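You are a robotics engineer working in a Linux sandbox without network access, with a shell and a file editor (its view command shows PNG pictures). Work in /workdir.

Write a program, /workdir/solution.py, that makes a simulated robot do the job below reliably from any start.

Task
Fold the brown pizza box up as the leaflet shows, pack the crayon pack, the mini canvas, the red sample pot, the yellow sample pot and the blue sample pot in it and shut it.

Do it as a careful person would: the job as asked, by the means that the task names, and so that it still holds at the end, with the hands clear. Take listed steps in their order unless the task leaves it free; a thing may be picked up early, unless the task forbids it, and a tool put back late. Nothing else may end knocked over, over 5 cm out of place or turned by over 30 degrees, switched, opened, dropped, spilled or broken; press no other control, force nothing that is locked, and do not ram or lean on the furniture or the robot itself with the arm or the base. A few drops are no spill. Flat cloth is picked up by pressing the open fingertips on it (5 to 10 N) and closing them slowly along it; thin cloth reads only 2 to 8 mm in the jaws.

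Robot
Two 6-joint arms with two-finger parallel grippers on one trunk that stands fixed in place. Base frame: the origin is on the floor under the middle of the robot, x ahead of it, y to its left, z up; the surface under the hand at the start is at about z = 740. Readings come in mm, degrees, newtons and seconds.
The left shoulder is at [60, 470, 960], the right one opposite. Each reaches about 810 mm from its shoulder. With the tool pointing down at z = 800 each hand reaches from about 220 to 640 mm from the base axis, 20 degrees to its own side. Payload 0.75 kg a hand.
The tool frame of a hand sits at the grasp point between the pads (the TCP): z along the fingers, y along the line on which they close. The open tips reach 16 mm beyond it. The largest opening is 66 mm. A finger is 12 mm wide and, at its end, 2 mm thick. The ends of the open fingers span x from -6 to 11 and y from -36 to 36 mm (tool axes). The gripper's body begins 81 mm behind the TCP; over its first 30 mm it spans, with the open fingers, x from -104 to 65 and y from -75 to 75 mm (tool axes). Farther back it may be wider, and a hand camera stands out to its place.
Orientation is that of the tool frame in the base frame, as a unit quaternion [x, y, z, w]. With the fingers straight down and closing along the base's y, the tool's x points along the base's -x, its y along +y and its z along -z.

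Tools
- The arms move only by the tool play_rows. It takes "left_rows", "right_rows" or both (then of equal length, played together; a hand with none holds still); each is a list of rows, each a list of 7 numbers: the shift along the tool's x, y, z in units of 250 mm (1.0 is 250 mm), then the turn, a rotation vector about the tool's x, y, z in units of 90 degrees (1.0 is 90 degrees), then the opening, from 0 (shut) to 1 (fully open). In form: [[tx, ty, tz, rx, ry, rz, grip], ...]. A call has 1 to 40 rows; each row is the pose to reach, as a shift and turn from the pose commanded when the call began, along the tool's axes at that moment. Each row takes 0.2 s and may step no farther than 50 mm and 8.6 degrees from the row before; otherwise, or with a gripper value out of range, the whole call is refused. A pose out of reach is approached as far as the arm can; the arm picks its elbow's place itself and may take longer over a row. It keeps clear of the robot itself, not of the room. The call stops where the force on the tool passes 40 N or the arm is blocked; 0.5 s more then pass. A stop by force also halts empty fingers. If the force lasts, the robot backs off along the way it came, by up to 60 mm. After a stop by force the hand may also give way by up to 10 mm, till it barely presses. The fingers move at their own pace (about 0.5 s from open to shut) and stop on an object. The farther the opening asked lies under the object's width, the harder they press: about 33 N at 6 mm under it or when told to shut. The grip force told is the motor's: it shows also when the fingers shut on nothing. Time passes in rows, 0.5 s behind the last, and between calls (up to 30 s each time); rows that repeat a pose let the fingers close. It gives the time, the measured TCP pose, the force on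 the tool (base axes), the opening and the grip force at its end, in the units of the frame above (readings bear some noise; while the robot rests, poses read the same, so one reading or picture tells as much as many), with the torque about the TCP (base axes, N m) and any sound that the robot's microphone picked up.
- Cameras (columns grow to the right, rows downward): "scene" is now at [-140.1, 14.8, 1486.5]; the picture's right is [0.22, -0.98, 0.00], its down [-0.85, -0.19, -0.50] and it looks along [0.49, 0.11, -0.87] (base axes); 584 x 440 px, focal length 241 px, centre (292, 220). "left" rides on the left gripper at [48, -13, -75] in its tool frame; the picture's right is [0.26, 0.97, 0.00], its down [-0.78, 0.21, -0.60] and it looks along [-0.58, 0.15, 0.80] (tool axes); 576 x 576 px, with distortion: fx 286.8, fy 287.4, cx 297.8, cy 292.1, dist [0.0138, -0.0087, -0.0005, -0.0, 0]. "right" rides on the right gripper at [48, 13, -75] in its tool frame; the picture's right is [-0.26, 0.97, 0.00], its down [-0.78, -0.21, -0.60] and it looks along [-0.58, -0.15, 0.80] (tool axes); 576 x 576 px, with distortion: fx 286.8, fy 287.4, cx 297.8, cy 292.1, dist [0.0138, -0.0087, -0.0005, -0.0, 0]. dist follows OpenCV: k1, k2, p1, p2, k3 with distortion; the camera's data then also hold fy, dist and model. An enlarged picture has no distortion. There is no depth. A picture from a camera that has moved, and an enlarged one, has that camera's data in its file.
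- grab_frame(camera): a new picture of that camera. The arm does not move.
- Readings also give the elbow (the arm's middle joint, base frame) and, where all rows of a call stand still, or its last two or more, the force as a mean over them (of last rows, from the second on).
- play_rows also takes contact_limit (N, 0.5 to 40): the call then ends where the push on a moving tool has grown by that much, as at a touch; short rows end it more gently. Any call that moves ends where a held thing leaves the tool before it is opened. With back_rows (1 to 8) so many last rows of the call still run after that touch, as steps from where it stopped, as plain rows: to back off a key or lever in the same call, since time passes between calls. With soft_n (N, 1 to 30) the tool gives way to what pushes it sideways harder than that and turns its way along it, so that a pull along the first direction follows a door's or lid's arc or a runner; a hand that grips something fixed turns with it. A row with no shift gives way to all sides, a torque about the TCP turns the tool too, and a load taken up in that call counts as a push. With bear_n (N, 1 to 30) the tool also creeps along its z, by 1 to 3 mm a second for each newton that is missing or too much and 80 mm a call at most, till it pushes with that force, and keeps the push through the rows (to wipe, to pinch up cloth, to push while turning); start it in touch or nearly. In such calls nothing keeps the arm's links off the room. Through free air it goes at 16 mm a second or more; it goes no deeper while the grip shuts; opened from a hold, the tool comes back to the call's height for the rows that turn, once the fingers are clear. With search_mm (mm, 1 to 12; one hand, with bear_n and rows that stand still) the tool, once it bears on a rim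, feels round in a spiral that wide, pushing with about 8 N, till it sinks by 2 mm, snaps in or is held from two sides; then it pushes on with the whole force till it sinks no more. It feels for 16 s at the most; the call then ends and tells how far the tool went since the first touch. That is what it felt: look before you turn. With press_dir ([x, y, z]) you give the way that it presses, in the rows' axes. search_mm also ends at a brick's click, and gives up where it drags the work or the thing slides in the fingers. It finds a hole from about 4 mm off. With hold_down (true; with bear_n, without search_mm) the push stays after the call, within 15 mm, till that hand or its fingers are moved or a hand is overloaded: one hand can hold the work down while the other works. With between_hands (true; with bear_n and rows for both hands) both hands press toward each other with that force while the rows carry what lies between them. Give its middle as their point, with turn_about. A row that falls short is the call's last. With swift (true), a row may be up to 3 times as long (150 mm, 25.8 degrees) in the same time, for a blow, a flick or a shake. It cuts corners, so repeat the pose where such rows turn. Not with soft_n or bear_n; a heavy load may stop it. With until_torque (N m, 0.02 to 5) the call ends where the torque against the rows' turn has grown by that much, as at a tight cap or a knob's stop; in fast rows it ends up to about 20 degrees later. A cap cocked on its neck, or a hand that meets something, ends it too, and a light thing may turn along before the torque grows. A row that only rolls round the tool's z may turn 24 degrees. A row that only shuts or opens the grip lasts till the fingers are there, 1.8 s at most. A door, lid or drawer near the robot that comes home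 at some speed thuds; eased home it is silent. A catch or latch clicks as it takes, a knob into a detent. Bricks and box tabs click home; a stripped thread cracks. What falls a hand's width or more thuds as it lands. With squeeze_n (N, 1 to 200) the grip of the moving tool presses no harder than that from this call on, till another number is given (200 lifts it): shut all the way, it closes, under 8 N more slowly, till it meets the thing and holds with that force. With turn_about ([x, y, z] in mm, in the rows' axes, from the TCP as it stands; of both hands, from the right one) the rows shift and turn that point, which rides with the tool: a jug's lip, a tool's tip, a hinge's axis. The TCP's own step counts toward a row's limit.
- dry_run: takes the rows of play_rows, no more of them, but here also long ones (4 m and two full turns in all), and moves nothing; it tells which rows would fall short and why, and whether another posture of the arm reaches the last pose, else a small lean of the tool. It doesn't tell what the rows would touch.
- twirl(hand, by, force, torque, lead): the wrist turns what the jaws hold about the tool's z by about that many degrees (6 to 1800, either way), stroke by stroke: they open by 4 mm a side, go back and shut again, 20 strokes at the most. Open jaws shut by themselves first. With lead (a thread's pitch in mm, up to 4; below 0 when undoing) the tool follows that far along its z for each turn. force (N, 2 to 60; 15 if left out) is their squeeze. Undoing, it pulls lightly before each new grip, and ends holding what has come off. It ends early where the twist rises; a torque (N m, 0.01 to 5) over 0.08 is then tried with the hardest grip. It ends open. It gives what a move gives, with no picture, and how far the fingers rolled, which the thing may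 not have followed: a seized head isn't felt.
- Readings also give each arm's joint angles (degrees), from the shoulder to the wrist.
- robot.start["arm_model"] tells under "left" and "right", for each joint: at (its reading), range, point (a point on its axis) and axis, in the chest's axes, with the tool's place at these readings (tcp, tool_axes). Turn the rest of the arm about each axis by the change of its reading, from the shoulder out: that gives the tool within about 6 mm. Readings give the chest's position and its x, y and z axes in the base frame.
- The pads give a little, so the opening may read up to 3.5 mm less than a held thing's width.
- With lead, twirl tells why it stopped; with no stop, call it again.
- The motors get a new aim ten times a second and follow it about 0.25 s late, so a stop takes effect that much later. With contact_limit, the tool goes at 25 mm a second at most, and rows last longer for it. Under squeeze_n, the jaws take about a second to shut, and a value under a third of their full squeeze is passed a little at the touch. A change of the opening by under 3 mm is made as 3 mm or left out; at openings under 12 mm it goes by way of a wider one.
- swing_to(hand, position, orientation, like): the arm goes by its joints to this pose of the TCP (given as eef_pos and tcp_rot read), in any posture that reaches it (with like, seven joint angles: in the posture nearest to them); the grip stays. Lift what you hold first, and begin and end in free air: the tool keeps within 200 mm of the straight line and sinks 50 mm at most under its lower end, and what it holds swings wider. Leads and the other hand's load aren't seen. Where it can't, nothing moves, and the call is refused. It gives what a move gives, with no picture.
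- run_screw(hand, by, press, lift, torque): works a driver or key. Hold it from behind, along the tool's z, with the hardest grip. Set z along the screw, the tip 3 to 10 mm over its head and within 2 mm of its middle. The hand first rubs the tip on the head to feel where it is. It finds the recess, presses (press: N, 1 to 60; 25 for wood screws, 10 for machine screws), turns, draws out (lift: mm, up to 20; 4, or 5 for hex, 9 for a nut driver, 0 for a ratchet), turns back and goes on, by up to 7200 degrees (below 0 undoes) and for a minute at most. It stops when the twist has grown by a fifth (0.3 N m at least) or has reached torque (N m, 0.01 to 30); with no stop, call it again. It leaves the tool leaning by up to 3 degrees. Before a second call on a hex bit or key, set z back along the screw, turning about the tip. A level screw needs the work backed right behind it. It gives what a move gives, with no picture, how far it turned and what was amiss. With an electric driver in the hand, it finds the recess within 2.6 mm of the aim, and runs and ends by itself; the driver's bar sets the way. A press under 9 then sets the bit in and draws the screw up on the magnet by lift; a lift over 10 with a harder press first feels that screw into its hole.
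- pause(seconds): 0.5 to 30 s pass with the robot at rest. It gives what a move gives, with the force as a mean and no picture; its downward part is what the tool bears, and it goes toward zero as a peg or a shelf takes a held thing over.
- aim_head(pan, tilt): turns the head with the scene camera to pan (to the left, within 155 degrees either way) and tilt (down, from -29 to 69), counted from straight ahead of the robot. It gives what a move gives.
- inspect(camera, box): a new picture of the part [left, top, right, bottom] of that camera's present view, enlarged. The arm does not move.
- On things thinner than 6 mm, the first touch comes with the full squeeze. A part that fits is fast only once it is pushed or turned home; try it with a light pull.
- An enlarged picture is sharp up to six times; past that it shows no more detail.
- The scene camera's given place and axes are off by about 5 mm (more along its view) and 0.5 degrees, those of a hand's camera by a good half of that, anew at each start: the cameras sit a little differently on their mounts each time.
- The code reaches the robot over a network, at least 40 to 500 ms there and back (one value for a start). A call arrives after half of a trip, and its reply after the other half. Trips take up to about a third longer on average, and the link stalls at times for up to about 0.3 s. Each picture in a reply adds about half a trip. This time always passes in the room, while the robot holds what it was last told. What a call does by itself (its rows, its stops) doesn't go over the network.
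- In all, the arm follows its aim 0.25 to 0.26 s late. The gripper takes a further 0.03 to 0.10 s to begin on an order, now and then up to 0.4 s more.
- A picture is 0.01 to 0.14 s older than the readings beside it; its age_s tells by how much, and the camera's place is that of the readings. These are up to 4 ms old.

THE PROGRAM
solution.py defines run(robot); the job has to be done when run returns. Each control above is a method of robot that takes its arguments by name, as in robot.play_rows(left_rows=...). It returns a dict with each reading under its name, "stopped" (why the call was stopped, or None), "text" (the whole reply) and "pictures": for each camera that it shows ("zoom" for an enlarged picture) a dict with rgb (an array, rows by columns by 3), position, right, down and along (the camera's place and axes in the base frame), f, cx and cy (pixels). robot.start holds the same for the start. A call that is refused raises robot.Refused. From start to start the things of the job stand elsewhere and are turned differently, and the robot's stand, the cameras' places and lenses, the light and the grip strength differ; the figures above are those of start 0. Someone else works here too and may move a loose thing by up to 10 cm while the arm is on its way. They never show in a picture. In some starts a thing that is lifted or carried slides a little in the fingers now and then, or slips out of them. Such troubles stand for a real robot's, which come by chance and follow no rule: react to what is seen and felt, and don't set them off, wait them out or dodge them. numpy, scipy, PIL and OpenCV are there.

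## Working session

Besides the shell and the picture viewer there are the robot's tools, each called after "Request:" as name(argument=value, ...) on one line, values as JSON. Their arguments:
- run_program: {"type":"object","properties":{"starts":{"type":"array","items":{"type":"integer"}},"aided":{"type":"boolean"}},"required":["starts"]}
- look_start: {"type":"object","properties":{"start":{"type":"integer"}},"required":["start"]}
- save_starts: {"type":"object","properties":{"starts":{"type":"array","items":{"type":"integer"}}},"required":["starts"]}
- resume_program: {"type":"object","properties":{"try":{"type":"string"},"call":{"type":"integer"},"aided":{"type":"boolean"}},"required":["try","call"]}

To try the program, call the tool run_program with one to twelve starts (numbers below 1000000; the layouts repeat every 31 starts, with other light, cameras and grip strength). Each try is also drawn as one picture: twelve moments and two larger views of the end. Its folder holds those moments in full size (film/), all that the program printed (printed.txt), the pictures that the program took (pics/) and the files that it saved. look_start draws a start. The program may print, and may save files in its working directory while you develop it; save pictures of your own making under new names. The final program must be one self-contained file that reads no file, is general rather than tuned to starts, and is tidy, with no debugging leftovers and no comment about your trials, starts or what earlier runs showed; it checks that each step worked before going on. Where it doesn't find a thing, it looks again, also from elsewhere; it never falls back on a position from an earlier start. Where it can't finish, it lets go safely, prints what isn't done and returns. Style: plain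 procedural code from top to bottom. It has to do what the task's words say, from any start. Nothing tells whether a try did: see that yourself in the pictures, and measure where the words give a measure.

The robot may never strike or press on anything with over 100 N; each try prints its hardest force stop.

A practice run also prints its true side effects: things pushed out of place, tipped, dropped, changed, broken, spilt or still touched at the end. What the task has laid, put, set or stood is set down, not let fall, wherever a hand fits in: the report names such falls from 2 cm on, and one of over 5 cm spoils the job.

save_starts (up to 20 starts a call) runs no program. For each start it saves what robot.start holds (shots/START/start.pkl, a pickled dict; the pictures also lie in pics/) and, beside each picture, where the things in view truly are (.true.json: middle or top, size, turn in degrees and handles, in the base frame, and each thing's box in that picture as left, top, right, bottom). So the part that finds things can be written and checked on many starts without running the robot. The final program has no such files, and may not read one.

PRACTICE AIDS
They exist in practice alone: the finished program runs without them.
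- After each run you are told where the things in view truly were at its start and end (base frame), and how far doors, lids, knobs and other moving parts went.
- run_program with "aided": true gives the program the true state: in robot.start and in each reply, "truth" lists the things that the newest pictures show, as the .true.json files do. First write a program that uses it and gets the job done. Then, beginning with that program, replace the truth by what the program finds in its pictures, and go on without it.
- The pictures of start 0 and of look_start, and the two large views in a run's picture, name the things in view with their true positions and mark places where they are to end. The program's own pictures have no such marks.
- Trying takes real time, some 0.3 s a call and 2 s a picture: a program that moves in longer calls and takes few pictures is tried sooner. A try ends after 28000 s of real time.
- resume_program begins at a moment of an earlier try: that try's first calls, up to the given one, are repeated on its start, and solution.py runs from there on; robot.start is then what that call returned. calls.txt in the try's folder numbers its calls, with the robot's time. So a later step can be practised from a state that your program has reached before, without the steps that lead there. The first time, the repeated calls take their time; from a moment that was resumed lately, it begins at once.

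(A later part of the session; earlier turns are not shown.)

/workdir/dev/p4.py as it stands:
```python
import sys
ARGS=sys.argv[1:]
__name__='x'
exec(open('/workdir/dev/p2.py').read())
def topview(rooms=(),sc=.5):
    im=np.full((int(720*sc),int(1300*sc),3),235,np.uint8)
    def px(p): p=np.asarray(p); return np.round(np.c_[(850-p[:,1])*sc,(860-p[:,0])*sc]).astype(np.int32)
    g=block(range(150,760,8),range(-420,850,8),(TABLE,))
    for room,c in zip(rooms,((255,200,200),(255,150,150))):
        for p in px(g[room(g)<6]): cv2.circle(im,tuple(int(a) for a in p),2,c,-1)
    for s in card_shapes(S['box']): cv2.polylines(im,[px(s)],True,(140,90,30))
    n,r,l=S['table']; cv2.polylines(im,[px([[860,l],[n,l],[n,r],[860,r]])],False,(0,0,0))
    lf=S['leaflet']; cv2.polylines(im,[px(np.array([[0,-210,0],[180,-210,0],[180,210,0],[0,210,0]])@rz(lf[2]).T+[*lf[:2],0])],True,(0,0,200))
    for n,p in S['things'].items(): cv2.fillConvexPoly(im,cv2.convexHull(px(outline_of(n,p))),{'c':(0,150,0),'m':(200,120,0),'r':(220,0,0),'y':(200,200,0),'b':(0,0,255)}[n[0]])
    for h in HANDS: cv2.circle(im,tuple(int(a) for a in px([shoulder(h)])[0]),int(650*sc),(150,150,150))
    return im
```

```bash
cd /workdir; cat src/g_fold.py
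```

```text
# ---------------------------------------------------------------- fingertips on the card

PINS = {  # hand, place on the card, heading and angle of the fingers' lean, force
    'near half of the base': ('right', (-45, -25), 70, 30, 26),
    'far half of the base': ('right', (38, -25), 80, 32, 26),
    'base from the front': ('right', (0, -75), 64, 30, 26),
    'base from the back': ('left', (0, 52), -90, 25, 19),
    'front of the base': ('left', (35, -57), -82, 30, 22),
    'near half of the lid': ('right', (-10, 165), 70, 30, 24),
    'far half of the lid': ('right', (20, 165), 64, 36, 24)}


def tip(point, R, side=0, gap=0., push=(0, 0, 0)):
    """The way point that puts a fingertip (side -1 or 1; 0 for midway) at a point, all given in the box's frame."""
    Q = rz(S['box']['yaw'])
    return at_box(point) - Q @ R @ vec(3, side * gap / 2, 16), Q @ R, gap, Q @ vec(*push)


def tip_now(hand, side):
    p, R = pose(hand)
    return in_box(p + R @ vec(3, side * opening(hand) / 2, 16))


def leaning(toward, angle):
    """The turn that makes upright fingers point that much toward a level direction."""
    return turn(np.cross(UP, toward) * -angle)


def raised(point, height):
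    return (point[0] + height * UP,) + tuple(point[1:3])


def angle_of(name):
    return S['box'].get(name, 0.)


def check_unmoved():
    if observe() > 12:
        raise Hitch('the box has been moved')


def pin_way(name):
    """The way down to a pin, with the lean turned aside where the wrist would otherwise come straight."""
    hand, at, toward, tilt, force = PINS[name]
    for aside in (0, 14, 28, 42):
        way = rz(toward + aside * SIDE[hand]) @ U
        R = leaning(way, tilt) @ frame(-UP, way * SIDE[hand])
        points = [tip((*at, z), R, push=-f * UP) for z, f in ((70, 0), (12, 0), (-1, 0), (-1, force))]
        if all(q is None or q[4] > 10 for q in (inverse(hand, *point[:2]) for point in points)):
            break
    return points


def pin(name):
    """Hold the card down on the table with one hand's shut fingers."""
    hand = PINS[name][0]
    if S['pinned'].get(hand) != name:
        park(HANDS[hand == 'left'])
        lift_off(hand)
        travel(hand, *pin_way(name)[0])
        check_unmoved()
        move(hand, *pin_way(name)[1:], step=8, squeeze_n=200)
        S['pinned'][hand] = name
        st(hand, 'pin')
    check_unmoved()


def steer(hand, point, most=10.):
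    """Go to a point against a load, learning the push that it takes."""
    p, R, gap, push = point
    for _ in range(3):
        move(hand, (p, R, gap, push), step=6)
        at, axes = pose(hand)
        miss = p + 16 * R[:, 2] - at - 16 * axes[:, 2]
        if norm(miss) < 2:
            return
        push = push + 0.6 * miss
        push *= min(1, most / norm(push))


def lead_along(hand, way):
    """Aim where the hand is, with the joints' friction taken up for a motion this way."""
    S['aim'][hand] = joints(hand)
    p, R = aim(hand)
    ahead = inverse(hand, p + way, R)
    if ahead is not None:
        S['lean'][hand] = np.clip((ahead - S['aim'][hand]) / 0.02, -1, 1)


# ---------------------------------------------------------------- sides, wings and flap

# A flat panel is first lifted by a point of its edge that is in line with the pin, so that the card does not twist
# away. The finger presses into the edge with one corner, the one that lies lowest as the hand leans along the edge.
# The panel is then bent over at a point of its crease where the hands are clear of each other.
Fold = collections.namedtuple('Fold', 'hand pin edge into inner_finger corner skew firm crease inward length overbend least')
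FOLDS = {
    'far side': Fold('left', 'near half of the base', (142.3, 10), -U, 1, V, 24, 12, (91, 65), -U, 51.3, 152, 78),
    'near side': Fold('left', 'far half of the base', (-142.3, 10), U, -1, V, 14, 12.5, (-91, 70), U, 51.3, 152, 78),
    'front': Fold('right', 'front of the base', (-90.5, -135), U, -1, -V, 9, 11, (0, -94.6), V, 52, None, 35),
    'far wing': Fold('left', 'near half of the lid', (131.5, 210), -U, 1, V, 22, 11.5, (87.5, 275), -U, 44, 162, 86),
    'near wing': Fold('left', 'far half of the lid', (-131.5, 215), U, -1, V, 9, 13, (-87.5, 280), U, 44, 162, 86),
    'flap': Fold('left', 'far half of the lid', (20, 373), -V, -1, -U, 5, 11.5, (0, 328.8), -V, 44.2, 105, 45)}


def fold_axes(f, lean):
    return leaning(f.into, lean) @ leaning(-f.corner, f.skew) @ frame(-UP, f.inner_finger * f.into)


def edge_way(f):
    """Down to the table just outside a panel's edge."""
    R = turn(np.cross(f.corner, f.into) * 10) @ fold_axes(f, 8)
    return [tip(vec(*f.edge, z) - 4.5 * f.into, R, -f.inner_finger, 66, -down * UP) for z, down in ((70, 0), (12, 0), (4, 0), (-1, 4))]


def lift_by_edge(name):
    """Feel along the table for a flat panel's edge, press on that and swing it up, so that it stays ajar.
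    A next try will press less firmly if the box has given way, and more firmly if it has not."""
    f, Q = FOLDS[name], rz(S['box']['yaw'])
    firm, outer, edge = S['firm'].get(name, f.firm), -f.inner_finger, vec(*f.edge, 0)
    travel(f.hand, *edge_way(f)[0])
    move(f.hand, *edge_way(f)[1:], step=10)
    felt, force = [tip_now(f.hand, outer)], firm
    while len(felt) < 6 and (felt[-1] - edge) @ f.into < 5:
        lead_along(f.hand, Q @ f.into)
        move(f.hand, pose(f.hand) + (66, Q @ (force * f.into - 5 * UP)), step=3)
        felt.append(tip_now(f.hand, outer))
        if (felt[-1] - felt[-2]) @ f.into < 0.6:
            if (edge - felt[-1]) @ f.into < 3:
                break
            force += 2
    log('feel', firm, *[vec((p - edge) @ f.into, p[2]).round(1) for p in felt])
    lead_along(f.hand, Q @ f.into)
    R, arm = Q.T @ pose(f.hand)[1], f.inward * ((edge + 6 * f.corner - vec(*f.crease, 0)) @ f.inward)
    way = [tip(felt[-1], R, outer, 66, firm * f.into - 6 * UP)] * 2
    for angle in (5, 14, 25, 37, 49, 60)[:6 if f.overbend else 5]:
        swing = turn(np.cross(UP, f.inward) * angle)
        way.append(tip(felt[-1] - arm + swing @ arm, R, outer, 66, swing @ (firm * f.into + 1.5 * UP)))
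    move(f.hand, *way, step=12)
    p, R = pose(f.hand)
    move(f.hand, (p + Q @ (8 * UP - 12 * f.into), R), (p + Q @ (40 * UP - 25 * f.into), R))
    if name == 'front':
        park(f.hand)
    gave_way = observe(name, hand=f.hand) > 6
    S['firm'][name] = max(8, firm - 2.5) if gave_way else firm + 2 if firm < 16 else 10


def bend_way(f, start):
    """From outside a panel that stands ajar by this angle, in under its edge and over with it."""
    def at(x, z, lean=0, push=(0, 0)):
        return tip(vec(*f.crease, z) + x * f.inward, fold_axes(f, lean), -f.inner_finger, 66, push[0] * f.inward + push[1] * UP)
    start, r = min(start, 50), f.length - (14 if f.overbend < 155 else 10)
    under = min(f.length * sin(start) + 1, 14)
    marks = [(-f.length - 6, 70, 6), (-f.length - 6, 14, 6), (-f.length - 6, f.length * sin(start) - under, 6, (0, -3 * (under < 14)))]
    for a in (start, start, *np.arange(start + 8, 51, 8)):
        push = 5 * cos(a), -5 * sin(a) - 2 * (a == start and under < 14)
        marks.append((-f.length * cos(a), f.length * sin(a) - under, 6, push))
    marks += [(-r * cos(a), r * sin(a) + 1, 0, (0, -3 * (a > 120))) for a in (70, 90, *np.linspace(min(115, f.overbend), f.overbend, 3))]
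    marks += [(min(0.6, -cos(f.overbend)) * r, 0.85 * r), (-25, r + 2), (-30, 110)]
    return [at(*mark) for mark in marks]


def fold(name):
    """Raise a panel and bend it over so far that it springs back to where it should stand."""
    f = FOLDS[name]
    pin(f.pin)
    if angle_of(name) < 8:
        lift_by_edge(name)
        if angle_of(name) < 4:
            return False
    if angle_of(name) > 0.7 * f.least:
        f = f._replace(overbend=min(f.overbend + 6, 166))
    way = bend_way(f, angle_of(name))
    travel(f.hand, *way[0])
    move(f.hand, way[1])
    move(f.hand, *way[2:-3], step=7)
    steer(f.hand, way[-4])
    call('pause', seconds=2)
    move(f.hand, *way[-3:], step=10)
    observe(name, hand=f.hand)
    return angle_of(name) >= f.least


# ---------------------------------------------------------------- ears

EARS = {'%s %s ear' % (END[end], wall): (end, side) for wall, side in (('back', 1), ('front', -1)) for end in (FAR, NEAR)}
EAR_PIN = {1: 'base from the front', -1: 'base from the back'}


def ear_way(name, start=-27, depth=22):
    """One fingertip sweeps the ear round till it stands across the box; the other then bends it on into the box."""
    end, wall = EARS[name]
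    side = -end * wall
    R = leaning(-wall * V, 22) @ frame(-UP, wall * U)
    marks = [(-1, start, -45, 66, 75), (-1, start, -45, 66, 13), (-1, 0, -47, 66, 13), (-1, 18, -43, 60, 13), (-1, 32, -29, 50, 13),
             (-1, 36, -10, 40, 13), (-1, 27, 3, 40, 13), (-1, 27, 3, 14, 13), (1, 39, -10, 14, 13), (1, 39, -10, 56, 13),
             (1, 40, 12, 47, 13), (1, 32, 30, 36, 13),
             (1, depth, 40, depth + 1.5, 13), (1, 32, 30, 40, 13), (1, 42, 12, 50, 13), (1, 42, -12, 55, 13), (1, 42, -12, 55, 105)]
    return [tip((end * (91 - x), wall * (92.2 - y), z), R, finger * side, gap) for finger, x, y, gap, z in marks]


def fold_ear(name):
    hand = 'left' if EARS[name][1] == 1 else 'right'
    pin(EAR_PIN[EARS[name][1]])
    way = ear_way(name, -27 if angle_of(name) < 15 else -14, 22 if angle_of(name) < 50 else 17)
    travel(hand, *way[0])
    for point, step in zip(way[1:13], (12, 8, 8, 8, 8, 6, 4, 6, 3, 6, 6, 6)):
        move(hand, point, step=step)
    call('pause', seconds=3)
    move(hand, *way[13:], step=12)
    observe(name, PANELS[name][0], hand=hand)
    if angle_of(name) < 75:
        park(hand)
        observe(name)
    return angle_of(name) >= 75


# ---------------------------------------------------------------- the front wall

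def front_tip(finger, x, z, gap, tilt, push=(0, 0)):
    """The inner (1) or outer (-1) fingertip x inward of the front wall's crease."""
    return tip((0, x - 94.6, z), leaning(V, tilt) @ frame(-UP, V), finger, gap, (0, *push))


def wall_way():
    marks = ((-116, 90, 40), (-114, 6, 40), (-97, 14, 40), (-85, 38, 40), (-62, 55, 40), (-35, 52, 30), (-2, 40, 15), (-40, 45, 15), (-70, 120, 15))
    return [front_tip(-1, x, z, 66, tilt) for x, z, tilt in marks]


def roll_way(begun=False):
    """The outer finger backs the front wall while the inner one draws the tongue over and down inside it."""
    if begun:
        marks = [(-30, 135, 66, 40), (-30, 86, 66, 40), (10, 84, 66, 40), (46, 84, 66, 40), (21, 66, 38, 40), (12, 57, 24, 40, (0, -5)),
                 (11, 53, 22, 40, (0, -8)), (21, 53, 33, 40, (0, -5))]
    else:
        marks = [(-95, 125, 40, 40), (-90, 60, 40, 40), (-60, 78, 40, 40), (-30, 94, 40, 40), (-5, 99, 40, 40), (10, 96, 40, 40, (2, -1)),
                 (18, 88, 40, 40, (2, -3)), (21, 77, 40, 40, (1, -3)), (21, 66, 38, 40, (0, -5)), (21, 58, 35, 40, (0, -5)), (21, 53, 33, 40, (0, -5))]
    marks += [(36, 54, 50, 35, (0, -3)), (44, 40, 54, 25, (0, -3)), (40, 25, 47, 15, (0, -3)), (32, 14, 37, 6, (0, -3)), (25, 7, 29, 0, (0, -3)),
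              (16, 7, 18, 0, (0, -1)), (9, 8, 10, 0), (5.5, 8, 3, 0), (5.5, 7, 6, 0, (0, -15)), (15, 14, 25, 0), (15, 100, 25, 0)]
    return [front_tip(1, *mark) for mark in marks]


def ridge_way():
    return [tip((0, -91.6, z), frame(-UP, -U), push=-force * UP) for z, force in ((100, 0), (57, 0), (53.5, 5), (53.5, 18), (58, 0), (120, 0))]


def raise_front():
    """Lift the front wall ajar by its edge, get a finger under its tongue and stand it up."""
    if angle_of('front') < 7:
        pin(FOLDS['front'].pin)
        lift_by_edge('front')
        if angle_of('front') < 6:
            return False
    pin('base from the back')
    way = wall_way()
    travel('right', *way[0])
    for point in way[1:7]:
        move('right', point, step=10)
    call('pause', seconds=2)
    move('right', *way[7:])
    observe('front', hand='right')
    return angle_of('front') > FOLDS['front'].least


def roll_front():
    """Roll the tongue over the front ears and press its tabs home."""
    pin('base from the back')
    S['heard'] = ''
    way = roll_way(angle_of('top') + angle_of('inner') > 50)
    travel('right', *way[0])
    for point in way[1:]:
        move('right', point, step=6 if point is not way[-1] else 15, squeeze_n=200)
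    S['box'].update(front=90., top=88., inner=92.)
    observe('front', hand='right')
    if angle_of('front') < 80:
        S['box'].update(top=55., inner=40.)
        observe('front', 'inner', 'top', hand='right')
        return False
    S['box'].update({name: 90. for name in ('front', 'top', 'inner', 'near side', 'far side', 'near front ear', 'far front ear')})
    for _ in range(2):
        way = ridge_way()
        travel('right', *way[0])
        move('right', *way[1:4], step=8)
        move('right', *way[4:])
        if 'click' in S['heard']:
            return True
    return False


# ---------------------------------------------------------------- back wall and lid

BACK_CREASE = vec(0, 94.6, 0)


def front_grip_way():
    R = frame(-UP, V)
    return [tip((0, -92.2, z), R, 0, gap, -force * UP) for z, gap, force in ((90, 30, 0), (30, 30, 0), (30, 0, 0), (30, 0, 10))]


def wing_grip(angle, gap, back=0.):
    """The fingers about the near wing, with the back wall and the lid swung up by an angle."""
    swing, R = turn(U * angle), leaning(-V, 28) @ frame(-UP, -U)
    return tip(BACK_CREASE + swing @ (vec(-87.5, 170, 15) - back * R[:, 2]), swing @ R, 0, gap)


def behind(x, z):
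    """The left hand's shut fingers, coming from behind the box, x ahead of the back wall's crease."""
    return tip(BACK_CREASE + vec(0, -x, z), leaning(-V, 48) @ frame(-UP, -U))


def under_lid(angle):
    return behind(-205 * cos(angle) - 5 * sin(angle), 205 * sin(angle) - 5 * cos(angle))


def on_lid(angle, along):
    return behind(along * sin(angle) - 3 * cos(angle), 53 + along * cos(angle) + 3 * sin(angle))


def backstop_way():
    return [tip((0, v, z), leaning(V, 45) @ frame(-UP, U), 0, 66) for v, z in ((-140, 90), (-115, 35), (-100, 35))]


def cage(slope, along, under, forward_push=0., down=0.):
    """One fingertip lies on the lid, which is open by the slope; the other is along it and under it, at the flap."""
    ahead, below = vec(0, -cos(slope), sin(slope)), vec(0, -sin(slope), -cos(slope))
    upper, lower = 147 * ahead - below, along * ahead + under * below
    R = frame(np.cross(upper - lower, U), upper - lower)
    return tip(BACK_CREASE + 53 * UP + lower, R, -1, min(66, norm(upper - lower)), (0, forward_push, -down))


def tuck_way():
    return [cage(*mark) for mark in ((22, 192, 27), (21, 177, 28, 2), (16, 177, 28, 2), (12, 178, 27, 2, 1), (8, 179, 20, 1, 2),
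                                     (7, 200, 15, 0, 2), (3, 208, 2, 0, 2), (-1.5, 210, -6, 0, 4))]


def raise_back():
    """Stand the back wall up with the lid on it; it then sinks back halfway."""
    park('left')
    lift_off('right')
    travel('right', *front_grip_way()[0])
    check_unmoved()
    for point in front_grip_way()[1:]:
        move('right', point, squeeze_n=200)
    observe()
    if angle_of('back') < 15:
        travel('left', *wing_grip(0, 50, 80))
        move('left', wing_grip(0, 50))
        move('left', wing_grip(0, 0), squeeze_n=200)
        move('left', *[wing_grip(a, 0) for a in range(10, 71, 10)])
        call('pause', seconds=1)
        move('left', *[wing_grip(a, 0) for a in (60, 50, 40, 30, 24)])
        move('left', wing_grip(24, 50))
        move('left', wing_grip(24, 50, 70))
        observe('back')
    if angle_of('back') > 9:
        travel('left', *behind(-300, 170))
        move('left', behind(-300, 20), behind(-205, 20), *[under_lid(a) for a in (20, 30, 50, 70, 86, 94)])
        call('pause', seconds=1)
        move('left', *[under_lid(a) for a in (70, 55, 38, 24)], behind(-300, 60), behind(-310, 170), step=12)
    park('right')
    observe('back', 'lid')
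    return angle_of('back') > 17


def shut_lid():
    """The left hand brings the lid down against the right; the right takes it over and tucks the flap in."""
    park('left')
    lift_off('right')
    observe('back', 'lid')
    travel('right', *backstop_way()[0])
    move('right', *backstop_way()[1:])
    travel('left', *behind(-300, 170))
    move('left', behind(-300, 50), under_lid(18), *[under_lid(a) for a in (30, 45, 55, 70, 86)], on_lid(15, 150))
    for angle, along in ((30, 140), (40, 125), (50, 110), (60, 95), (67, 85)):
        move('left', on_lid(angle, along), step=8)
    S['box'].update(back=90., lid=65.)
    move('right', *backstop_way()[1::-1], raised(backstop_way()[0], 60))
    observe('lid', 'flap')
    travel('right', *raised(cage(23, 214, 27), 60))
    move('right', raised(cage(23, 214, 27), 30), cage(23, 208, 27), step=8)
    move('left', behind(40, 110), behind(-20, 80), behind(-15, 38), behind(-2, 38), step=10)
    observe('lid')
    for point in tuck_way():
        move('right', point, step=5)
        st('right', 'tuck')
    move('right', raised(pose('right'), 15), step=5)
    move('right', raised(pose('right'), 80))
    move('left', behind(-30, 38), behind(-50, 120))
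    S['box'].update(back=90., lid=90., flap=88.)
    observe('lid', hand='right')
    return angle_of('lid') > 86
```

```bash
cd /workdir; cat src/h_carry.py
```

```text
# ---------------------------------------------------------------- handling the things

SPOTS = {'crayon pack': (-27, -36), 'mini canvas': (-34, 38),
         'red sample pot': (52, -42), 'yellow sample pot': (54, 8), 'blue sample pot': (30, 50)}
TILTS = (0, 12, 24, 34, 42, 48)
ALL_ROUND = np.arange(0, 360, 15)


def hold_of(yaw, tilt, along=0., roll=0.):
    """A way to hold a thing: the tool's axes and, as a fourth column, the TCP's place from the middle of the thing's foot."""
    R = ry(roll) @ frame(-UP, U) @ ry(-tilt)
    return rz(yaw) @ np.c_[R, vec(0, along, 10 + abs(roll) / 4) - R @ vec(3, 0, 11)]


def grasp_pose(place, hold, height=0., gap=None):
    """The pose whose pads are about a thing at this place, or so much higher."""
    return vec(place[0], place[1], TABLE + height) + hold[:, 3], hold[:, :3], gap


def headroom(place):
    """How far above a place the hand comes and goes."""
    return 65 if abs(in_box(vec(*place[:2], TABLE))).max() < 91 else 42


def room_at(hand, place, hold, height, gap, tree):
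    """How clear the hand is there and above it; below zero where it cannot go."""
    least = 15.
    for rise in (0, 22, headroom(place)):
        p, R, _ = grasp_pose(place, hold, height + rise)
        q = inverse(hand, p, R)
        if reach_left(hand, p, R) < 0 or joint_room(q) < 4 or q[4] < 8:
            return -1.
        points = arm_points(hand, q, gap)
        least = min(least, clearance(points, tree, 15), points[2 * len(FINGER_SKIN):, 2].min() - TABLE)
    return least


def best_hold(hand, place, holds, height, gap, tree, least=5.):
    """The hold that has the most room at a place, or None."""
    best = -np.inf, None
    for hold in holds:
        room = room_at(hand, place, hold, height, gap, tree)
        if room >= least:
            merit = room - 0.03 * abs(inverse(hand, *grasp_pose(place, hold, height)[:2])[5])
            best = max(best, (merit, hold), key=lambda pair: pair[0])
    return best[1]


def styles_of(name, tilts=TILTS):
    """The hand's tilts, its shifts along a thing and its rolls, the plainest first."""
    end = THINGS[name]['size'][1] / 2 - 16
    rolls, alongs = ((0,), (0,)) if is_round(name) else ((0, -10, 10), (0, -end, end))
    return [(tilt, along, roll) for roll in rolls for along in alongs for tilt in tilts if not roll or tilt < 20]


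def hold_on(hand, name, place, style, play_room, tree, least=4.):
    holds = [hold_of(yaw, *style) for yaw in (ALL_ROUND if is_round(name) else (place[2], place[2] + 180))]
    return best_hold(hand, place, holds, 0, THINGS[name]['size'][0] + play_room, tree, least)


def can_grip(name, place, tilts=TILTS):
    trees = {hand: obstacles(hand, name) for hand in HANDS[::-1]}
    return any(hold_on(hand, name, place, style, 13, trees[hand]) is not None for hand in trees for style in styles_of(name, tilts))


def plan_carry(name, start, places):
    """The hand, its holds for taking and for setting down, and the first of the places that it can serve."""
    for styles in (styles_of(name)[:len(TILTS)], styles_of(name)[len(TILTS):]):
        for hand in HANDS[::-1] if styles else ():
            tree = obstacles(hand, name)
            takes = [(style, hold_on(hand, name, start, style, 13, tree)) for style in styles]
            takes = [(style, take) for style, take in takes if take is not None]
            for place in itertools.islice(places(hand), 40) if takes else ():
                for style, take in takes:
                    put = hold_on(hand, name, place, style, 8, tree, 3)
                    if put is not None:
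                        return hand, take, put, place


def outline_of(name, place):
    points = thing_points(name, place)
    return points[points[:, 2] < TABLE + 1]


def fingers_at(name, place):
    """The room that the fingers take beside a thing, up to the height of the box's walls."""
    width = 10 if is_round(name) else THINGS[name]['size'][0] / 2
    return block((-width - 24, width + 24), (-22, 0, 22), (0,)) @ rz(place[2]).T + [place[0], place[1], TABLE]


def gap_to_others(name, place):
    points = outline_of(name, place)
    return min([distance_to(other, at, points).min() for other, at in S['things'].items() if other != name] + [99.])


def is_packed(name):
    return name in S['things'] and 'inner' in S['box'] and abs(in_box(outline_of(name, S['things'][name]))[:, :2]).max() < 82


def loose_things():
    return [name for name in THINGS if name in S['things'] and not is_packed(name)]


def refresh_things():
    """Bring the places of the things on the table up to date, as far as the scene camera shows them."""
    seek([name for name in THINGS if name not in S['things']])
    names = loose_things()
    if names:
        view = enlarge([vec(*S['things'][name][:2], TABLE) for name in names], 130)
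        for name in names:
            others = [pair for pair in S['things'].items() if pair[0] != name]
            for within in (20, 130):
                place = spot(view, name, S['things'][name], within, 0, others)
                if place is not None:
                    S['things'][name] = place
                    break


def look_again(hand, name):
    """Look at a thing from the hand over it. Gives how far it is from where it was thought to be."""
    before = S['things'][name]
    view, others = grab(hand), [pair for pair in S['things'].items() if pair[0] != name]
    for within in (20, 130):
        place = spot(view, name, before, within, CARD * is_packed(name), others)
        if place is not None:
            S['things'][name] = place
            break
    else:
        seek([name])
        return 99.
    turned = 0 if is_round(name) else wrap(2 * (place[2] - before[2])) / 2
    S['things'][name][2] = before[2] + turned
    return max(norm(place[:2] - before[:2]), abs(turned))


def set_down(hand, name, place, hold, floor):
    width = THINGS[name]['size'][0]
    move(hand, grasp_pose(place, hold, floor + 15), step=12)
    move(hand, grasp_pose(place, hold, floor - 0.5) + (-UP,), step=5)
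    st(hand, 'put')
    S['load'], S['things'][name] = None, vec(*place)
    move(hand, grasp_pose(place, hold, floor - 0.5, width + 8))
    move(hand, grasp_pose(place, hold, 25), step=10, rest=False)
    move(hand, grasp_pose(place, hold, headroom(place)))


def carry(name, places, floor=0., over=25.):
    """Take a thing and set it down at the first of the places that can be served. Gives False if none can."""
    width = THINGS[name]['size'][0]
    for hand in HANDS:
        lift_off(hand)
    for _ in range(4):
        plan = plan_carry(name, S['things'][name], places)
        if plan is None:
            return False
        hand, take, put, place = plan
        before = S['things'][name]
        park(HANDS[hand == 'left'])
        travel(hand, *grasp_pose(before, take, headroom(before), 66))
        if look_again(hand, name) < 8:
            break
        if name not in S['things']:
            return True
    else:
        raise Hitch('the %s is not where it is looked for' % name)
    here = S['things'][name]
    take = rz(here[2] - before[2]) @ take
    move(hand, grasp_pose(here, take, 25, width + 13))
    steer(hand, grasp_pose(here, take, 0, width + 13) + (np.zeros(3),), 4)
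    height = pose(hand)[0][2] - grasp_pose(here, take)[0][2]
    if height < 5:
        move(hand, grasp_pose(here, take, 0, 0), squeeze_n=12)
    log('take', name, hand, 'height', height, 'width', opening(hand), 'tilt', np.degrees(np.arccos(-take[2, 2])), 'off', norm((take[:, 3] + take[:, :3] @ vec(3, 0, 11))[:2]), 'to', place)
    if abs(opening(hand) - width) > 5:
        del S['things'][name]
        raise Hitch('the %s is not in the fingers' % name)
    S['stowed'].discard(name)
    p, R = pose(hand)
    rise = 65 if is_packed(name) else 25
    S['load'] = (thing_points(name, S['things'].pop(name)) - p) @ R
    try:
        move(hand, grasp_pose(here, take, rise), step=10)
        travel(hand, *grasp_pose(place, put, over))
    except Hitch:
        if abs(opening(hand) - width) < 5:
            travel(hand, *grasp_pose(here, take, rise))
            set_down(hand, name, here, take, height)
        raise
    if abs(opening(hand) - width) > 5:
        raise Hitch('the %s has slipped from the fingers' % name)
    set_down(hand, name, place, put, floor + height)
    S['stowed'].add(name)
    look_again(hand, name)
    return True


def on_table(points, margin):
    near, right, left = S['table']
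    low, high = points.min(0) - margin, points.max(0) + margin
    return (near < low[0] and high[0] < S['leaflet'][0] + LEAFLET['size'][0] and right < low[1] and high[1] < left
            and off_leaflet(points).min() > margin)


def table_grid():
    return block(np.arange(250, 700, 12), np.arange(S['table'][1] + 26, S['table'][2] - 25, 12), (TABLE,))


def free_places(name, hand, room):
    """Places on the table within a hand's reach that the box leaves free, the handiest first."""
    grid, half = table_grid(), THINGS[name]['size'][0] / 2
    far, moved = norm((grid - shoulder(hand))[:, :2], axis=1), norm(grid[:, :2] - S['things'][name][:2], axis=1)
    cost = 0.5 * moved + 3 * np.maximum(far - 540, 0) + 2 * np.maximum(280 - grid[:, 0], 0) + 2 * np.clip(half + 50 - room(grid), 0, 50)
    cost[(far < 250) | (far > 665) | (moved < 25) | (room(grid) < half + 12)] = np.inf
    for i in np.argsort(cost)[:np.isfinite(cost).sum()]:
        radial = heading(grid[i] - shoulder(hand)) - 90
        for yaw in (0,) if is_round(name) else (radial, radial - 35, radial + 35, 90):
            place = vec(*grid[i, :2], yaw)
            points = outline_of(name, place)
            if on_table(points, 12) and gap_to_others(name, place) > 22 and room(points, fingers_at(name, place)).min() > 12:
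                yield place


def midway_places(name, hand, onward):
    """Places on the table or on flat card from which the other hand can take a thing on to the onward places."""
    grid, tree = table_grid()[::3], obstacles(hand, name)
    far = np.max([norm((grid - shoulder(h))[:, :2], axis=1) for h in HANDS], 0)
    places = [vec(*grid[i, :2], yaw) for i in np.argsort(far) if far[i] < 640 for yaw in ((0,) if is_round(name) else (0, 90))]
    places = (place for place in places if abs(in_box(outline_of(name, place))[:, :2]).max(1).min() > 100
              and on_table(outline_of(name, place), 12) and clearance(thing_points(name, place), tree) > 22)
    return (place for place in itertools.islice(places, 12) if plan_carry(name, place, lambda h: onward(h) if h != hand else ()))


def bring(name, places, floor=0., over=25.):
    """Carry a thing to one of the places, by way of the other hand if need be."""
    return (carry(name, places, floor, over)
            or carry(name, lambda hand: midway_places(name, hand, places)) and carry(name, places, floor, over))


def push_plans(name):
    """Ways to push or draw a thing with the shut fingers to where it can be gripped: the hand, its hold, and from where to where."""
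    here, size = S['things'][name], THINGS[name]['size']
    for length, angle, hand in itertools.product((20, 40, 70, 100), range(0, 360, 45 if is_round(name) else 90), HANDS[::-1]):
        way, tree = rz(here[2] + angle) @ U, obstacles(hand, name)
        goal, start = here + length * way, here - (size[angle % 180 > 0] / 2 + 15) * way
        if (on_table(outline_of(name, goal + 10 * way), 0) and can_grip(name, goal, TILTS[:4])
                and all(clearance(thing_points(name, at), tree) > 4 for at in np.linspace(here, goal + 10 * way, 6)[1:])):
            path = np.linspace(start, start + (length + 10) * way, 6)
            for tilt in TILTS:
                holds = [hold_of(yaw, tilt) for yaw in ALL_ROUND]
                hold = best_hold(hand, start, [hold for hold in holds if all(room_at(hand, at, hold, 4, 0, tree) > 4 for at in path)], 4, 0, tree, 4)
                if hold is not None:
                    yield hand, hold, start, path[-1]


def push_out(name):
    """Push a thing that cannot be gripped where it is to where it can. Gives False if there is no way."""
    for hand, hold, start, end in push_plans(name):
        log('push', name, hand, S['things'][name], start, end)
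        way = unit(end - start)
        park(HANDS[hand == 'left'])
        travel(hand, *grasp_pose(start, hold, headroom(start), 0))
        move(hand, grasp_pose(start, hold, 4), step=8, squeeze_n=200)
        move(hand, grasp_pose(end, hold, 4) + (2 * way,), step=5)
        S['things'][name] = S['things'][name] + end - start - 10 * way
        move(hand, grasp_pose(end - 5 * way, hold, 12), grasp_pose(end, hold, headroom(end)), step=10)
        park(hand)
        refresh_things()
        return True
    return False


def move_aside(name, *rooms):
    """Take a thing to a place that is free by the first of the rooms that has one."""
    if not can_grip(name, S['things'][name]):
        return push_out(name)
    return any(bring(name, lambda hand: free_places(name, hand, room)) for room in rooms)


def places_in_box(name):
    """Free places on the box's floor, the thing's own spot first."""
    spots = block(np.arange(-60, 61, 6), np.arange(-60, 61, 6), (0,))
    spots = [vec(*SPOTS[name], 0)] + sorted(spots, key=lambda at: norm(at[:2] - SPOTS[name]))[:25 if not is_round(name) else None]
    places = [vec(*at_box(at)[:2], S['box']['yaw'] + 90) for at in spots]
    return [place for place in places if abs(in_box(outline_of(name, place))[:, :2]).max() < 75 and gap_to_others(name, place) > 5]
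```

```bash
cd /workdir; cat src/i_plan.py src/j_main.py src/dbg.py
```

```text
# ---------------------------------------------------------------- where the box should lie for each step

STEPS = ('far side', 'near side', *EARS, 'front', 'roll', 'far wing', 'near wing', 'flap', 'back', 'pack', 'lid')
PLACES = np.arange(280, 501, 5.), np.arange(-80, 201, 5.), np.arange(-16, 17, 4.)
MOVE_COST, COST_PER = 1.5, vec(0.004, 0.004, 0.02)


def box_place():
    return vec(*[S['box'][k] for k in POSE])


def is_at(place):
    return abs((place - box_place()) * [1, 1, 2.5]).max() < 3.5


def ways_of(step):
    """The poses of each hand that bound the reach and the room that a step takes."""
    def pinned(name):
        return {PINS[name][0]: pin_way(name)}
    if step == 'front':
        return dict(left=pin_way('front of the base') + pin_way('base from the back'), right=edge_way(FOLDS[step]) + wall_way())
    if step in FOLDS:
        way = bend_way(FOLDS[step], 0)
        return dict(pinned(FOLDS[step].pin), left=edge_way(FOLDS[step]) + way[:3] + way[-4:])
    if step in EARS:
        return dict(pinned(EAR_PIN[EARS[step][1]]), **{HANDS[EARS[step][1] < 0]: ear_way(step)})
    if step == 'roll':
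        return dict(pinned('base from the back'), right=roll_way() + ridge_way())
    if step == 'back':
        return dict(right=front_grip_way(), left=[wing_grip(0, 50, 80), wing_grip(0, 50), wing_grip(70, 0), behind(-300, 20)])
    if step == 'pack':
        return dict(right=[tip((*SPOTS[name], 70), leaning(V + U * 0.7, 16 * is_round(name)) @ frame(-UP, V), 0, 50) for name in SPOTS])
    return dict(right=backstop_way() + [raised(cage(23, 214, 27), 60)] + tuck_way(), left=[behind(-300, 50), under_lid(86), on_lid(67, 85)])


def card_before(step):
    """The card's panels in the box's frame as they stand when a step begins."""
    done = STEPS[:STEPS.index(step)]
    box = {name: 90. for name in done + ('top', 'inner') * ('roll' in done) if name in PANELS}
    box.update({name: 40. for name in ('front', 'back') if name in done[-2:] and 'roll' not in done[-1:]})
    return [shape - TABLE * UP for shape in card_shapes(dict(box, x=0., y=0., yaw=0.))]


def footprint(shapes):
    """The distance from the shapes, on a grid in the box's frame with 2 mm cells."""
    mask = np.ones((500, 600), np.uint8)
    for shape in shapes:
        cv2.fillConvexPoly(mask, cv2.convexHull(np.round(shape[:, 1::-1] / 2 + 250).astype(np.int32)), 0)
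    return 2 * cv2.distanceTransform(mask, cv2.DIST_L2, 5)


@functools.lru_cache(None)
def demands_of(step):
    """What a step takes, in the box's frame: the places of the wrists, of the hands and of the card, the points
    that need the table under them, and the footprints of the card and of all that comes low over the table."""
    ways, card = ways_of(step), card_before(step)
    wrists = []
    for hand, way in ways.items():
        for p, R, _, *push in way:
            wrist = p - HAND * R[:, 2]
            wrists.append((hand, in_box(wrist), norm(wrist - shoulder(hand)) + reach_left(hand, p, R, -push[0][2] if push else 0)))
    hands = [in_box(hand_points(*point[:3])) for way in ways.values() for point in way]
    low = [points[points[:, 2] < 26] for points in hands if points[:, 2].min() < 26]
    hands = np.concatenate(hands)
    bearing = np.r_[hands[hands[:, 2] < 3], block((-60, 60), (-92 if step in ('roll', 'back', 'lid') else -45, 60), (0,))]
    return dict(wrists=wrists, hands=hands, card=np.concatenate(card), bearing=bearing, sliding=footprint(card), working=footprint(card + low))


def margins(step, places):
    """How much a step has to spare, in reach and in room, with the box at each of these places."""
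    need, facing, result = demands_of(step), rz(S['leaflet'][2])[:, 0], np.zeros(len(places))
    for yaw in np.unique(places[:, 2]):
        Q, at = rz(yaw), places[places[:, 2] == yaw] * [1, 1, 0] + TABLE * UP
        spare = [reach - norm(at + Q @ wrist - shoulder(hand), axis=1) for hand, wrist, reach in need['wrists']]
        solid = np.r_[need['hands'], need['card']] @ Q.T
        solid = solid[solid[:, 2] < LEAFLET['size'][2]]
        spare.append((vec(*S['leaflet'][:2], TABLE) - at) @ facing - (solid @ facing - LEAFLET['lean'] * solid[:, 2]).max() - 5)
        spare.append(at[:, 0] + (need['hands'][need['hands'][:, 2] < DECK[1] - TABLE + 10] @ Q[0]).min() - DECK[0])
        spare += [at[:, k] + (need['bearing'] @ Q[k]).min() - S['table'][k] - 4 for k in (0, 1)]
        result[places[:, 2] == yaw] = np.min(spare, 0)
    return result


def joints_allow(step):
    return all(joint_room(inverse(hand, p, R)) > 4 for hand, way in ways_of(step).items() for p, R, *_ in way)


def distance_from(distances, places, points):
    """How far each point lies from a footprint, for each of the box's places."""
    x, y = points[:, 0] - places[:, :1], points[:, 1] - places[:, 1:2]
    c, s = cos(places[:, 2:]), sin(places[:, 2:])
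    u, v = np.round([c * x + s * y, c * y - s * x]).astype(int) // 2 + 250
    return distances[np.clip(u, 0, 499), np.clip(v, 0, 599)]


def plan_places(step, shunned=None):
    """The box's place for this step (away from a shunned one) and for each later step, with as few and as short moves as may be."""
    places = np.r_[[box_place()], block(*PLACES)]
    steps, to_go, onward = STEPS[STEPS.index(step):], [], 0.
    loose = np.reshape([S['things'][name] for name in loose_things()], (-1, 3))

    def cost_of_move(start):
        return MOVE_COST + abs(places - start) @ COST_PER
    for later in steps[::-1]:
        spare = margins(later, places)
        cost = np.where(spare < 0, 4 - spare, 0) + 0.005 * np.clip(12 - spare, 0, 12) ** 2 + 0.0005 * (places[:, 2] + 6) ** 2
        cost[0] = (4 - spare[0]) * (spare[0] < 0) + 9 * (not joints_allow(later))
        cost += 0.15 * (distance_from(demands_of(later)['working'], places, loose) < 30).sum(1)
        cost += 0.01 * np.maximum(0, S['table'][1] + 70 - places[:, 1] - demands_of(later)['card'][:, 1].min())
        if later == step and shunned is not None:
            cost += 4 * (abs((places - shunned) * [1, 1, 3]).max(1) < 18)
        to_go.insert(0, cost + onward)
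        moved = to_go[0][1:].reshape([len(axis) for axis in PLACES])
        for axis, rate in zip(PLACES, COST_PER):
            moved = (moved[..., None] + rate * abs(axis[:, None] - axis)[:, None, None]).min(0)
        onward = np.minimum(to_go[0], np.r_[(to_go[0] + cost_of_move(places[0])).min(), MOVE_COST + moved.ravel()])
    chosen, at = [], 0
    for costs in to_go:
        moved = costs + cost_of_move(places[at])
        at = at if costs[at] <= moved.min() else moved.argmin()
        chosen.append(places[at])
    log('plan', step, box_place(), *[(s, p, round(margins(s, p[None])[0])) for s, p, o in zip(steps, chosen, [box_place()] + chosen) if (p != o).any()], 'least', round(min(margins(s, p[None])[0] for s, p in zip(steps, chosen))))
    return list(zip(steps, chosen))


def room_left_by(plan):
    """A function that gives how far points lie from where the box will slide and the fingers will work on it.
    Points for the fingers that are to take a thing count only against the box as it will stand for packing."""
    areas, before = [], box_place()
    for step, place in plan:
        areas.append((demands_of(step)['working'], place[None]))
        if (place != before).any():
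            areas.append((demands_of(step)['sliding'], np.linspace(before, place, 12)))
        before = place

    def room(points, fingers=None):
        result = np.min([distance_from(distances, places, points).min(0) for distances, places in areas], 0)
        if fingers is not None:
            result = np.minimum(result, distance_from(demands_of('pack')['sliding'], before[None], fingers).min() + 6)
        return result
    return room


def in_the_way(room):
    return [name for name in loose_things() if room(outline_of(name, S['things'][name])).min() < 6]


def free_fingers(name, room):
    """Move the neighbour that most hems a thing in."""
    fingers = fingers_at(name, S['things'][name])
    gaps = {other: distance_to(other, S['things'][other], fingers).min() for other in loose_things() if other != name}
    return any(move_aside(other, room) for other in sorted(gaps, key=gaps.get) if gaps[other] < 15)


def give_way(name):
    """Slide the box away from a thing that it hems in."""
    box, shifts = S['box'], block(range(-60, 61, 20), range(-60, 61, 20), (0,))
    for shift in sorted(shifts, key=norm)[1:] if not can_grip(name, S['things'][name]) else ():
        place = box_place() + shift
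        S['box'] = dict(box, **dict(zip(POSE, place)))
        card, base = np.concatenate(card_shapes(S['box'])), card_shapes(S['box'], ['base'])[0]
        helps = (off_leaflet(card).min() > 8 and on_table(base, -20) and base[:, 0].min() > DECK[0] + 10
                 and can_grip(name, S['things'][name], TILTS[:4]))
        S['box'] = box
        if helps and not set(in_the_way(lambda points: distance_from(card_footprint(), place[None], points))) - {name}:
            drag(place)
            return True
    return False


def card_footprint():
    return footprint([in_box(shape) for shape in card_shapes(S['box'])])


def dislodge(names, *rooms):
    """Move one of these things aside, or else what hems one in: a neighbour or the box."""
    return (any(move_aside(name, room) for room in rooms for name in names)
            or any(free_fingers(name, rooms[-1]) for name in names) or any(give_way(name) for name in names))


def clear_away(plan):
    """Move the things that are in the way of the plan's first step aside, and before the box is first worked on or
    moved, those that will be in the way or hemmed in later. Gives whether the first step has room."""
    now, later = room_left_by(plan[:1]), room_left_by(plan)
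    for _ in range(10):
        if not in_the_way(now) or not dislodge(in_the_way(now), later, now):
            break
    if plan[0][0] == STEPS[0] or not is_at(plan[0][1]):
        for name in THINGS:
            if name in loose_things() and later(outline_of(name, S['things'][name]), fingers_at(name, S['things'][name])).min() <= 6:
                move_aside(name, later)
    return not in_the_way(now)


def drag(goal):
    """Slide the box to a place under the fingertips of both hands, or some of the way under the one that reaches it."""
    start = box_place()
    if angle_of('back') > 9:
        spots = dict(right=[(0, -20), *SPOTS.values()], left=[])
    else:
        spots = dict(right=[(0, -15)] if angle_of('front') > 3 else [(0, -60), (0, -175)],
                     left=sorted([(0, 230), (0, 170), (0, 120)], key=lambda spot: abs(norm(at_box((*spot, 0)) - shoulder('left')) - 520)))

    def on_card(spot, place):
        return rz(place[2]) @ vec(*spot, 0) + [place[0], place[1], TABLE]
    holds, nothing = {}, cKDTree([[0, 0, 0]])
    for hand in HANDS:
        park(hand)
    for hand in HANDS[::-1]:
        tree = obstacles(hand)
        for spot, tilt in itertools.product(spots[hand], TILTS[:4]):
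            fit = [hold_of(yaw, tilt) for yaw in ALL_ROUND if room_at(hand, on_card(spot, goal), hold_of(yaw, tilt), -4, 0, nothing) > 8]
            hold = best_hold(hand, on_card(spot, start), fit, -4, 0, tree, 10)
            if hold is not None:
                holds[hand] = spot, hold
                travel(hand, *grasp_pose(on_card(spot, start), hold, 65, 0))
                break
    if not holds:
        raise Hitch('neither hand can slide the box')
    check_unmoved()
    start = box_place()
    packed = {name: in_box(vec(*S['things'][name][:2], TABLE)) for name in THINGS if is_packed(name)}
    play({hand: trace(hand, [grasp_pose(on_card(spot, start), hold, z, 0) + (-f * UP,) for z, f in ((8, 0), (-4, 0), (-4, 6))], 8)
          for hand, (spot, hold) in holds.items()}, squeeze_n=200)
    level = {hand: np.clip(tip_now(hand, 0)[2] - 5, -7, 3) for hand in holds}
    for _ in range(7 if len(holds) > 1 else 1):
        here, under = box_place(), {hand: tip_now(hand, 0) for hand in holds}
        rest = (goal - here) * [1, 1, len(holds) - 1]
        if is_at(here + rest) or any(norm(under[hand][:2] - holds[hand][0]) > 30 for hand in holds):
            break
        path = np.linspace(here, here + rest / max(1, abs(rest / [70, 70, 10]).max()), 10)
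        for place in path[1:]:
            place[0] -= max(0, 5 - off_leaflet(np.concatenate(card_shapes(dict(S['box'], **dict(zip(POSE, place)))))).min())
        tracks = {}
        for hand, (_, hold) in holds.items():
            tips = [rz(place[2]) @ under[hand] + [place[0], place[1], 0] for place in path]
            tracks[hand] = trace(hand, [grasp_pose(b - 5 * hold[:, 2], hold, level[hand], 0) + (3 * unit(b - a + 1e-6) - 8 * UP,) for a, b in zip(tips, tips[1:])])
        play(tracks)
        S['box'].update(zip(POSE, path[-1]))
        observe()
    play({hand: trace(hand, [raised(pose(hand) + (0,), z) for z in (2, 70)], 12) for hand in holds})
    observe()
    log('dragged', list(holds), start, goal, box_place())
    for name, at in packed.items():
        S['things'][name] = vec(*at_box(at)[:2], S['things'][name][2] + S['box']['yaw'] - start[2])


def make_room(step, shunned=None):
    """Have the box where the step can be done, with nothing in the way."""
    for _ in range(8):
        refresh_things()
        plan = plan_places(step, shunned)
        goal = plan[0][1]
        if not clear_away(plan):
            goal = next((place for place in np.linspace(goal, box_place(), 12)[:-2] if not in_the_way(room_left_by([(step, place)]))), None)
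            if goal is None:
                raise Hitch('things stay in the way of the box')
        elif is_at(goal):
            return
        drag(goal)


# ---------------------------------------------------------------- the job

def pack_one():
    """Pack the next thing that can be packed, or else bring one to hand. What has fallen into the box is set down
    anew, if the fingers can get at it. Gives whether all were in."""
    def places(name):
        return lambda hand: places_in_box(name)
    observe()
    refresh_things()
    for name in THINGS:
        if is_packed(name) and name not in S['stowed']:
            if not carry(name, places(name), CARD, 66):
                S['stowed'].add(name)
            return False
    names = loose_things()
    if not (any(way(name, places(name), CARD, 66) for way in (carry, bring) for name in names)
            or dislodge(names, room_left_by([('lid', box_place())]))):
        left_out = [name for name in THINGS if not is_packed(name)]
        if left_out:
            raise Hitch('the %s cannot be %s' % (left_out[0], 'taken' if left_out[0] in names else 'found'))
        return True
    return False


def let_go():
    """Lift the hands clear, the one that holds the box down last."""
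    S['load'] = None
    for hand in sorted(HANDS, key=lambda hand: hand in S['pinned']):
        try:
            lift_off(hand)
        except Hitch:
            pass


def creases_of(step):
    return dict(roll=('front', 'inner', 'top'), back=('back', 'lid'), lid=('back', 'lid'), pack=()).get(step, (step,))


def insist(step, what, action, *args, tries=12):
    """Do a step till its action reports that it is done. Now and then a next try has the box lie elsewhere."""
    failed, trouble = 0, None
    for _ in range(tries):
        try:
            if trouble:
                observe(*creases_of(step))
            make_room(step, box_place() if failed % 4 == 3 and step != 'lid' else None)
            log('STEP', step)
            if action(*args):
                return
            failed, trouble = (failed + 1) * (step != 'pack'), None
        except Hitch as hitch:
            log('HITCH', step, hitch)
            failed, trouble = failed + 1, hitch
            let_go()
    raise GiveUp('%s (%s)' % (what, trouble) if trouble else what)


def get_ready():
    for hand in HANDS:
        S['aim'][hand] = inverse(hand, *PARK[hand])
        settle(hand)
    for attempt in range(3):
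        try:
            return calibrate()
        except Hitch as hitch:
            log('HITCH', hitch)
            for hand in HANDS:
                park(hand)
    raise GiveUp('the cameras do not agree on where the box lies')


def run(robot):
    begin(robot)
    hook('', robot.start)
    try:
        get_ready()
        for name in ('far side', 'near side'):
            insist(name, 'the %s does not stand' % name, fold, name)
        for name in EARS:
            insist(name, 'the %s is not folded in' % name, fold_ear, name)
        insist('front', 'the front wall does not stand', raise_front)
        insist('roll', 'the front wall is not locked', roll_front)
        for name in ('far wing', 'near wing', 'flap'):
            insist(name, 'the lid\'s %s does not stand' % name, fold, name)
        insist('back', 'the back wall does not come up', raise_back)
        insist('pack', 'not all things are packed', pack_one, tries=30)
        insist('lid', 'the lid does not stay shut', shut_lid)
        for hand in HANDS:
            park(hand)
        observe('lid')
        log('DONE')
    except (GiveUp, Hitch) as trouble:
        log('GAVE UP', trouble)
        let_go()
        print('Not done:', trouble)


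import pickle, builtins, time, inspect
np.set_printoptions(precision=1, suppress=True, linewidth=250)
_LOG = []
def _f(x):
    if isinstance(x, dict): return '{' + ' '.join(f'{k}={_f(v)}' for k, v in x.items()) + '}'
    if isinstance(x, (tuple, list)): return '(' + ' '.join(str(_f(v)) for v in x) + ')'
    if isinstance(x, float): return round(float(x), 2 if abs(x) < 2 else 1)
    if isinstance(x, np.ndarray): return '[' + ' '.join(f'{v:.1f}' for v in x.ravel()) + ']'
    return x
def log(*a):
    if not _LOG: _LOG.append(open('log.txt', 'a'))
    builtins.print(f"#{S.get('calls',0)} {S['now']['time_s']:.0f}s", *[_f(x) for x in a], file=_LOG[0], flush=True)
TRUE = {'front': 'front wall', 'top': 'wall top', 'inner': 'inner wall', 'back': 'back wall', 'lid': 'lid', 'flap': 'lid flap'}
for _e, _t in (('near', 'left'), ('far', 'right')):
    TRUE.update({_e + ' side': _t + ' side', _e + ' front ear': _t + ' front ear', _e + ' back ear': _t + ' back ear', _e + ' wing': _t + ' lid wing'})
def hook(name, r):
    S['calls'] = S.get('calls', 0) + 1
    if r.get('truth'):
        S['truth'] = {t['name'].replace('brown pizza box', 'box'): t for t in r['truth']}
        S.setdefault('all', {}).update(S['truth'])
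    if r.get('truth') and name:
        T = S['all']; last = S.setdefault('last', {}); now = {n: T['box ' + t]['now'] for n, t in TRUE.items() if 'box ' + t in T}
        if 'box' in T: now.update(x=T['box']['centre'][0], y=T['box']['centre'][1], yaw=T['box']['yaw'], tilt=T['box'].get('tilt', 0), z=T['box']['centre'][2])
        ch = {k: v for k, v in now.items() if abs(v - last.get(k, v)) > (2 if k in TRUE else 0.9)}
        last.update({k: v for k, v in now.items() if k in ch or k not in last})
        fr = [f for f in inspect.stack(0)[2:8] if f.function not in ('play', 'move', 'call', 'settle', 'grab', 'enlarge')]
        if ch or name == 'play_rows':
            builtins.print(f"#{S['calls']} {name[:4]} {fr[0].function if fr else ''}", _f(ch), file=open('trace.txt', 'a'))
    if r.get('stopped'): log('  STOP', r['stopped'][:110])
    for l in r.get('text', '').split('\n'):
        if any(w in l for w in ('sound', 'heard', 'out of reach', 'click', 'thud', 'kept', 'short')): log('  >>', l[:200])
    for c, pic in (r.get('pictures') or {}).items():
        if name:
            pic = dict(pic, rgb=cv2.imencode('.jpg', np.asarray(pic['rgb'], np.uint8), [1, 96])[1])
            pickle.dump(dict(pic=pic, r={k: v for k, v in S['now'].items() if k not in ('pictures', 'truth')}, truth=S.get('truth'), all=S.get('all'),
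                             S={k: v for k, v in S.items() if k not in ('robot', 'now', 'whole', 'truth', 'all')}), open(f"v{S['calls']:04d}_{c}.pkl", 'wb'))
def st(h, tag=''):
    p, R = pose(h); a, A = aim(h); r = S['now']
    log(' ', tag, h[0], 'err', p - a, 'tipz', p[2] + 16 * R[2, 2] - TABLE, 'F', np.array(r[h + '_ft_force']), 'g', r[h + '_grip_width'])
def note(before, box, loose, share, stray):
    T = S.get('all', {}); b = T.get('box'); true = lambda n: T.get('box ' + TRUE[n], {}).get('now')
    log('  see', vec(box['x'], box['y'], box['yaw']), 'share', share, 'stray' * bool(stray), b and vec(box['x'] - b['centre'][0], box['y'] - b['centre'][1], box['yaw'] - b['yaw']),
        {n: (float(box.get(n, 0)), true(n)) for n in TRUE if n in loose or true(n) is not None and abs(true(n) - box.get(n, 0)) > 5})

_play = play
def play(tracks, *a, **k):
    try: _play(tracks, *a, **k)
    finally:
        Q = rz(S.get('box', {}).get('yaw', 0))
        builtins.print('      ', *[f"{h[0]} tip {_f(in_box(pose(h)[0] + 16 * pose(h)[1][:, 2])) if 'box' in S else ''} err {_f((pose(h)[0] + 16 * pose(h)[1][:, 2] - aim(h)[0] - 16 * aim(h)[1][:, 2]) @ Q)} F {_f(np.array(S['now'][h + '_ft_force']) @ Q)} g {opening(h)}" for h in tracks], *[f"pin {norm(S['now'][h + '_ft_force']):.0f}" for h in S['pinned'] if h not in tracks], file=open('trace.txt', 'a'))
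def restore(robot, folder, number):
    import glob
    begin(robot)
    d = pickle.load(open(glob.glob(f'/workdir/runs/{folder}/v{number:04d}_*.pkl')[0], 'rb')); S.update(d['S']); S['all'] = d.get('all') or {}
    S['whole'] = grab('scene')
```

```bash
cd /workdir; sleep 420; cat /tmp/mock_all.txt | head -100; pgrep -f p3.py | wc -l
```

```text
3
```

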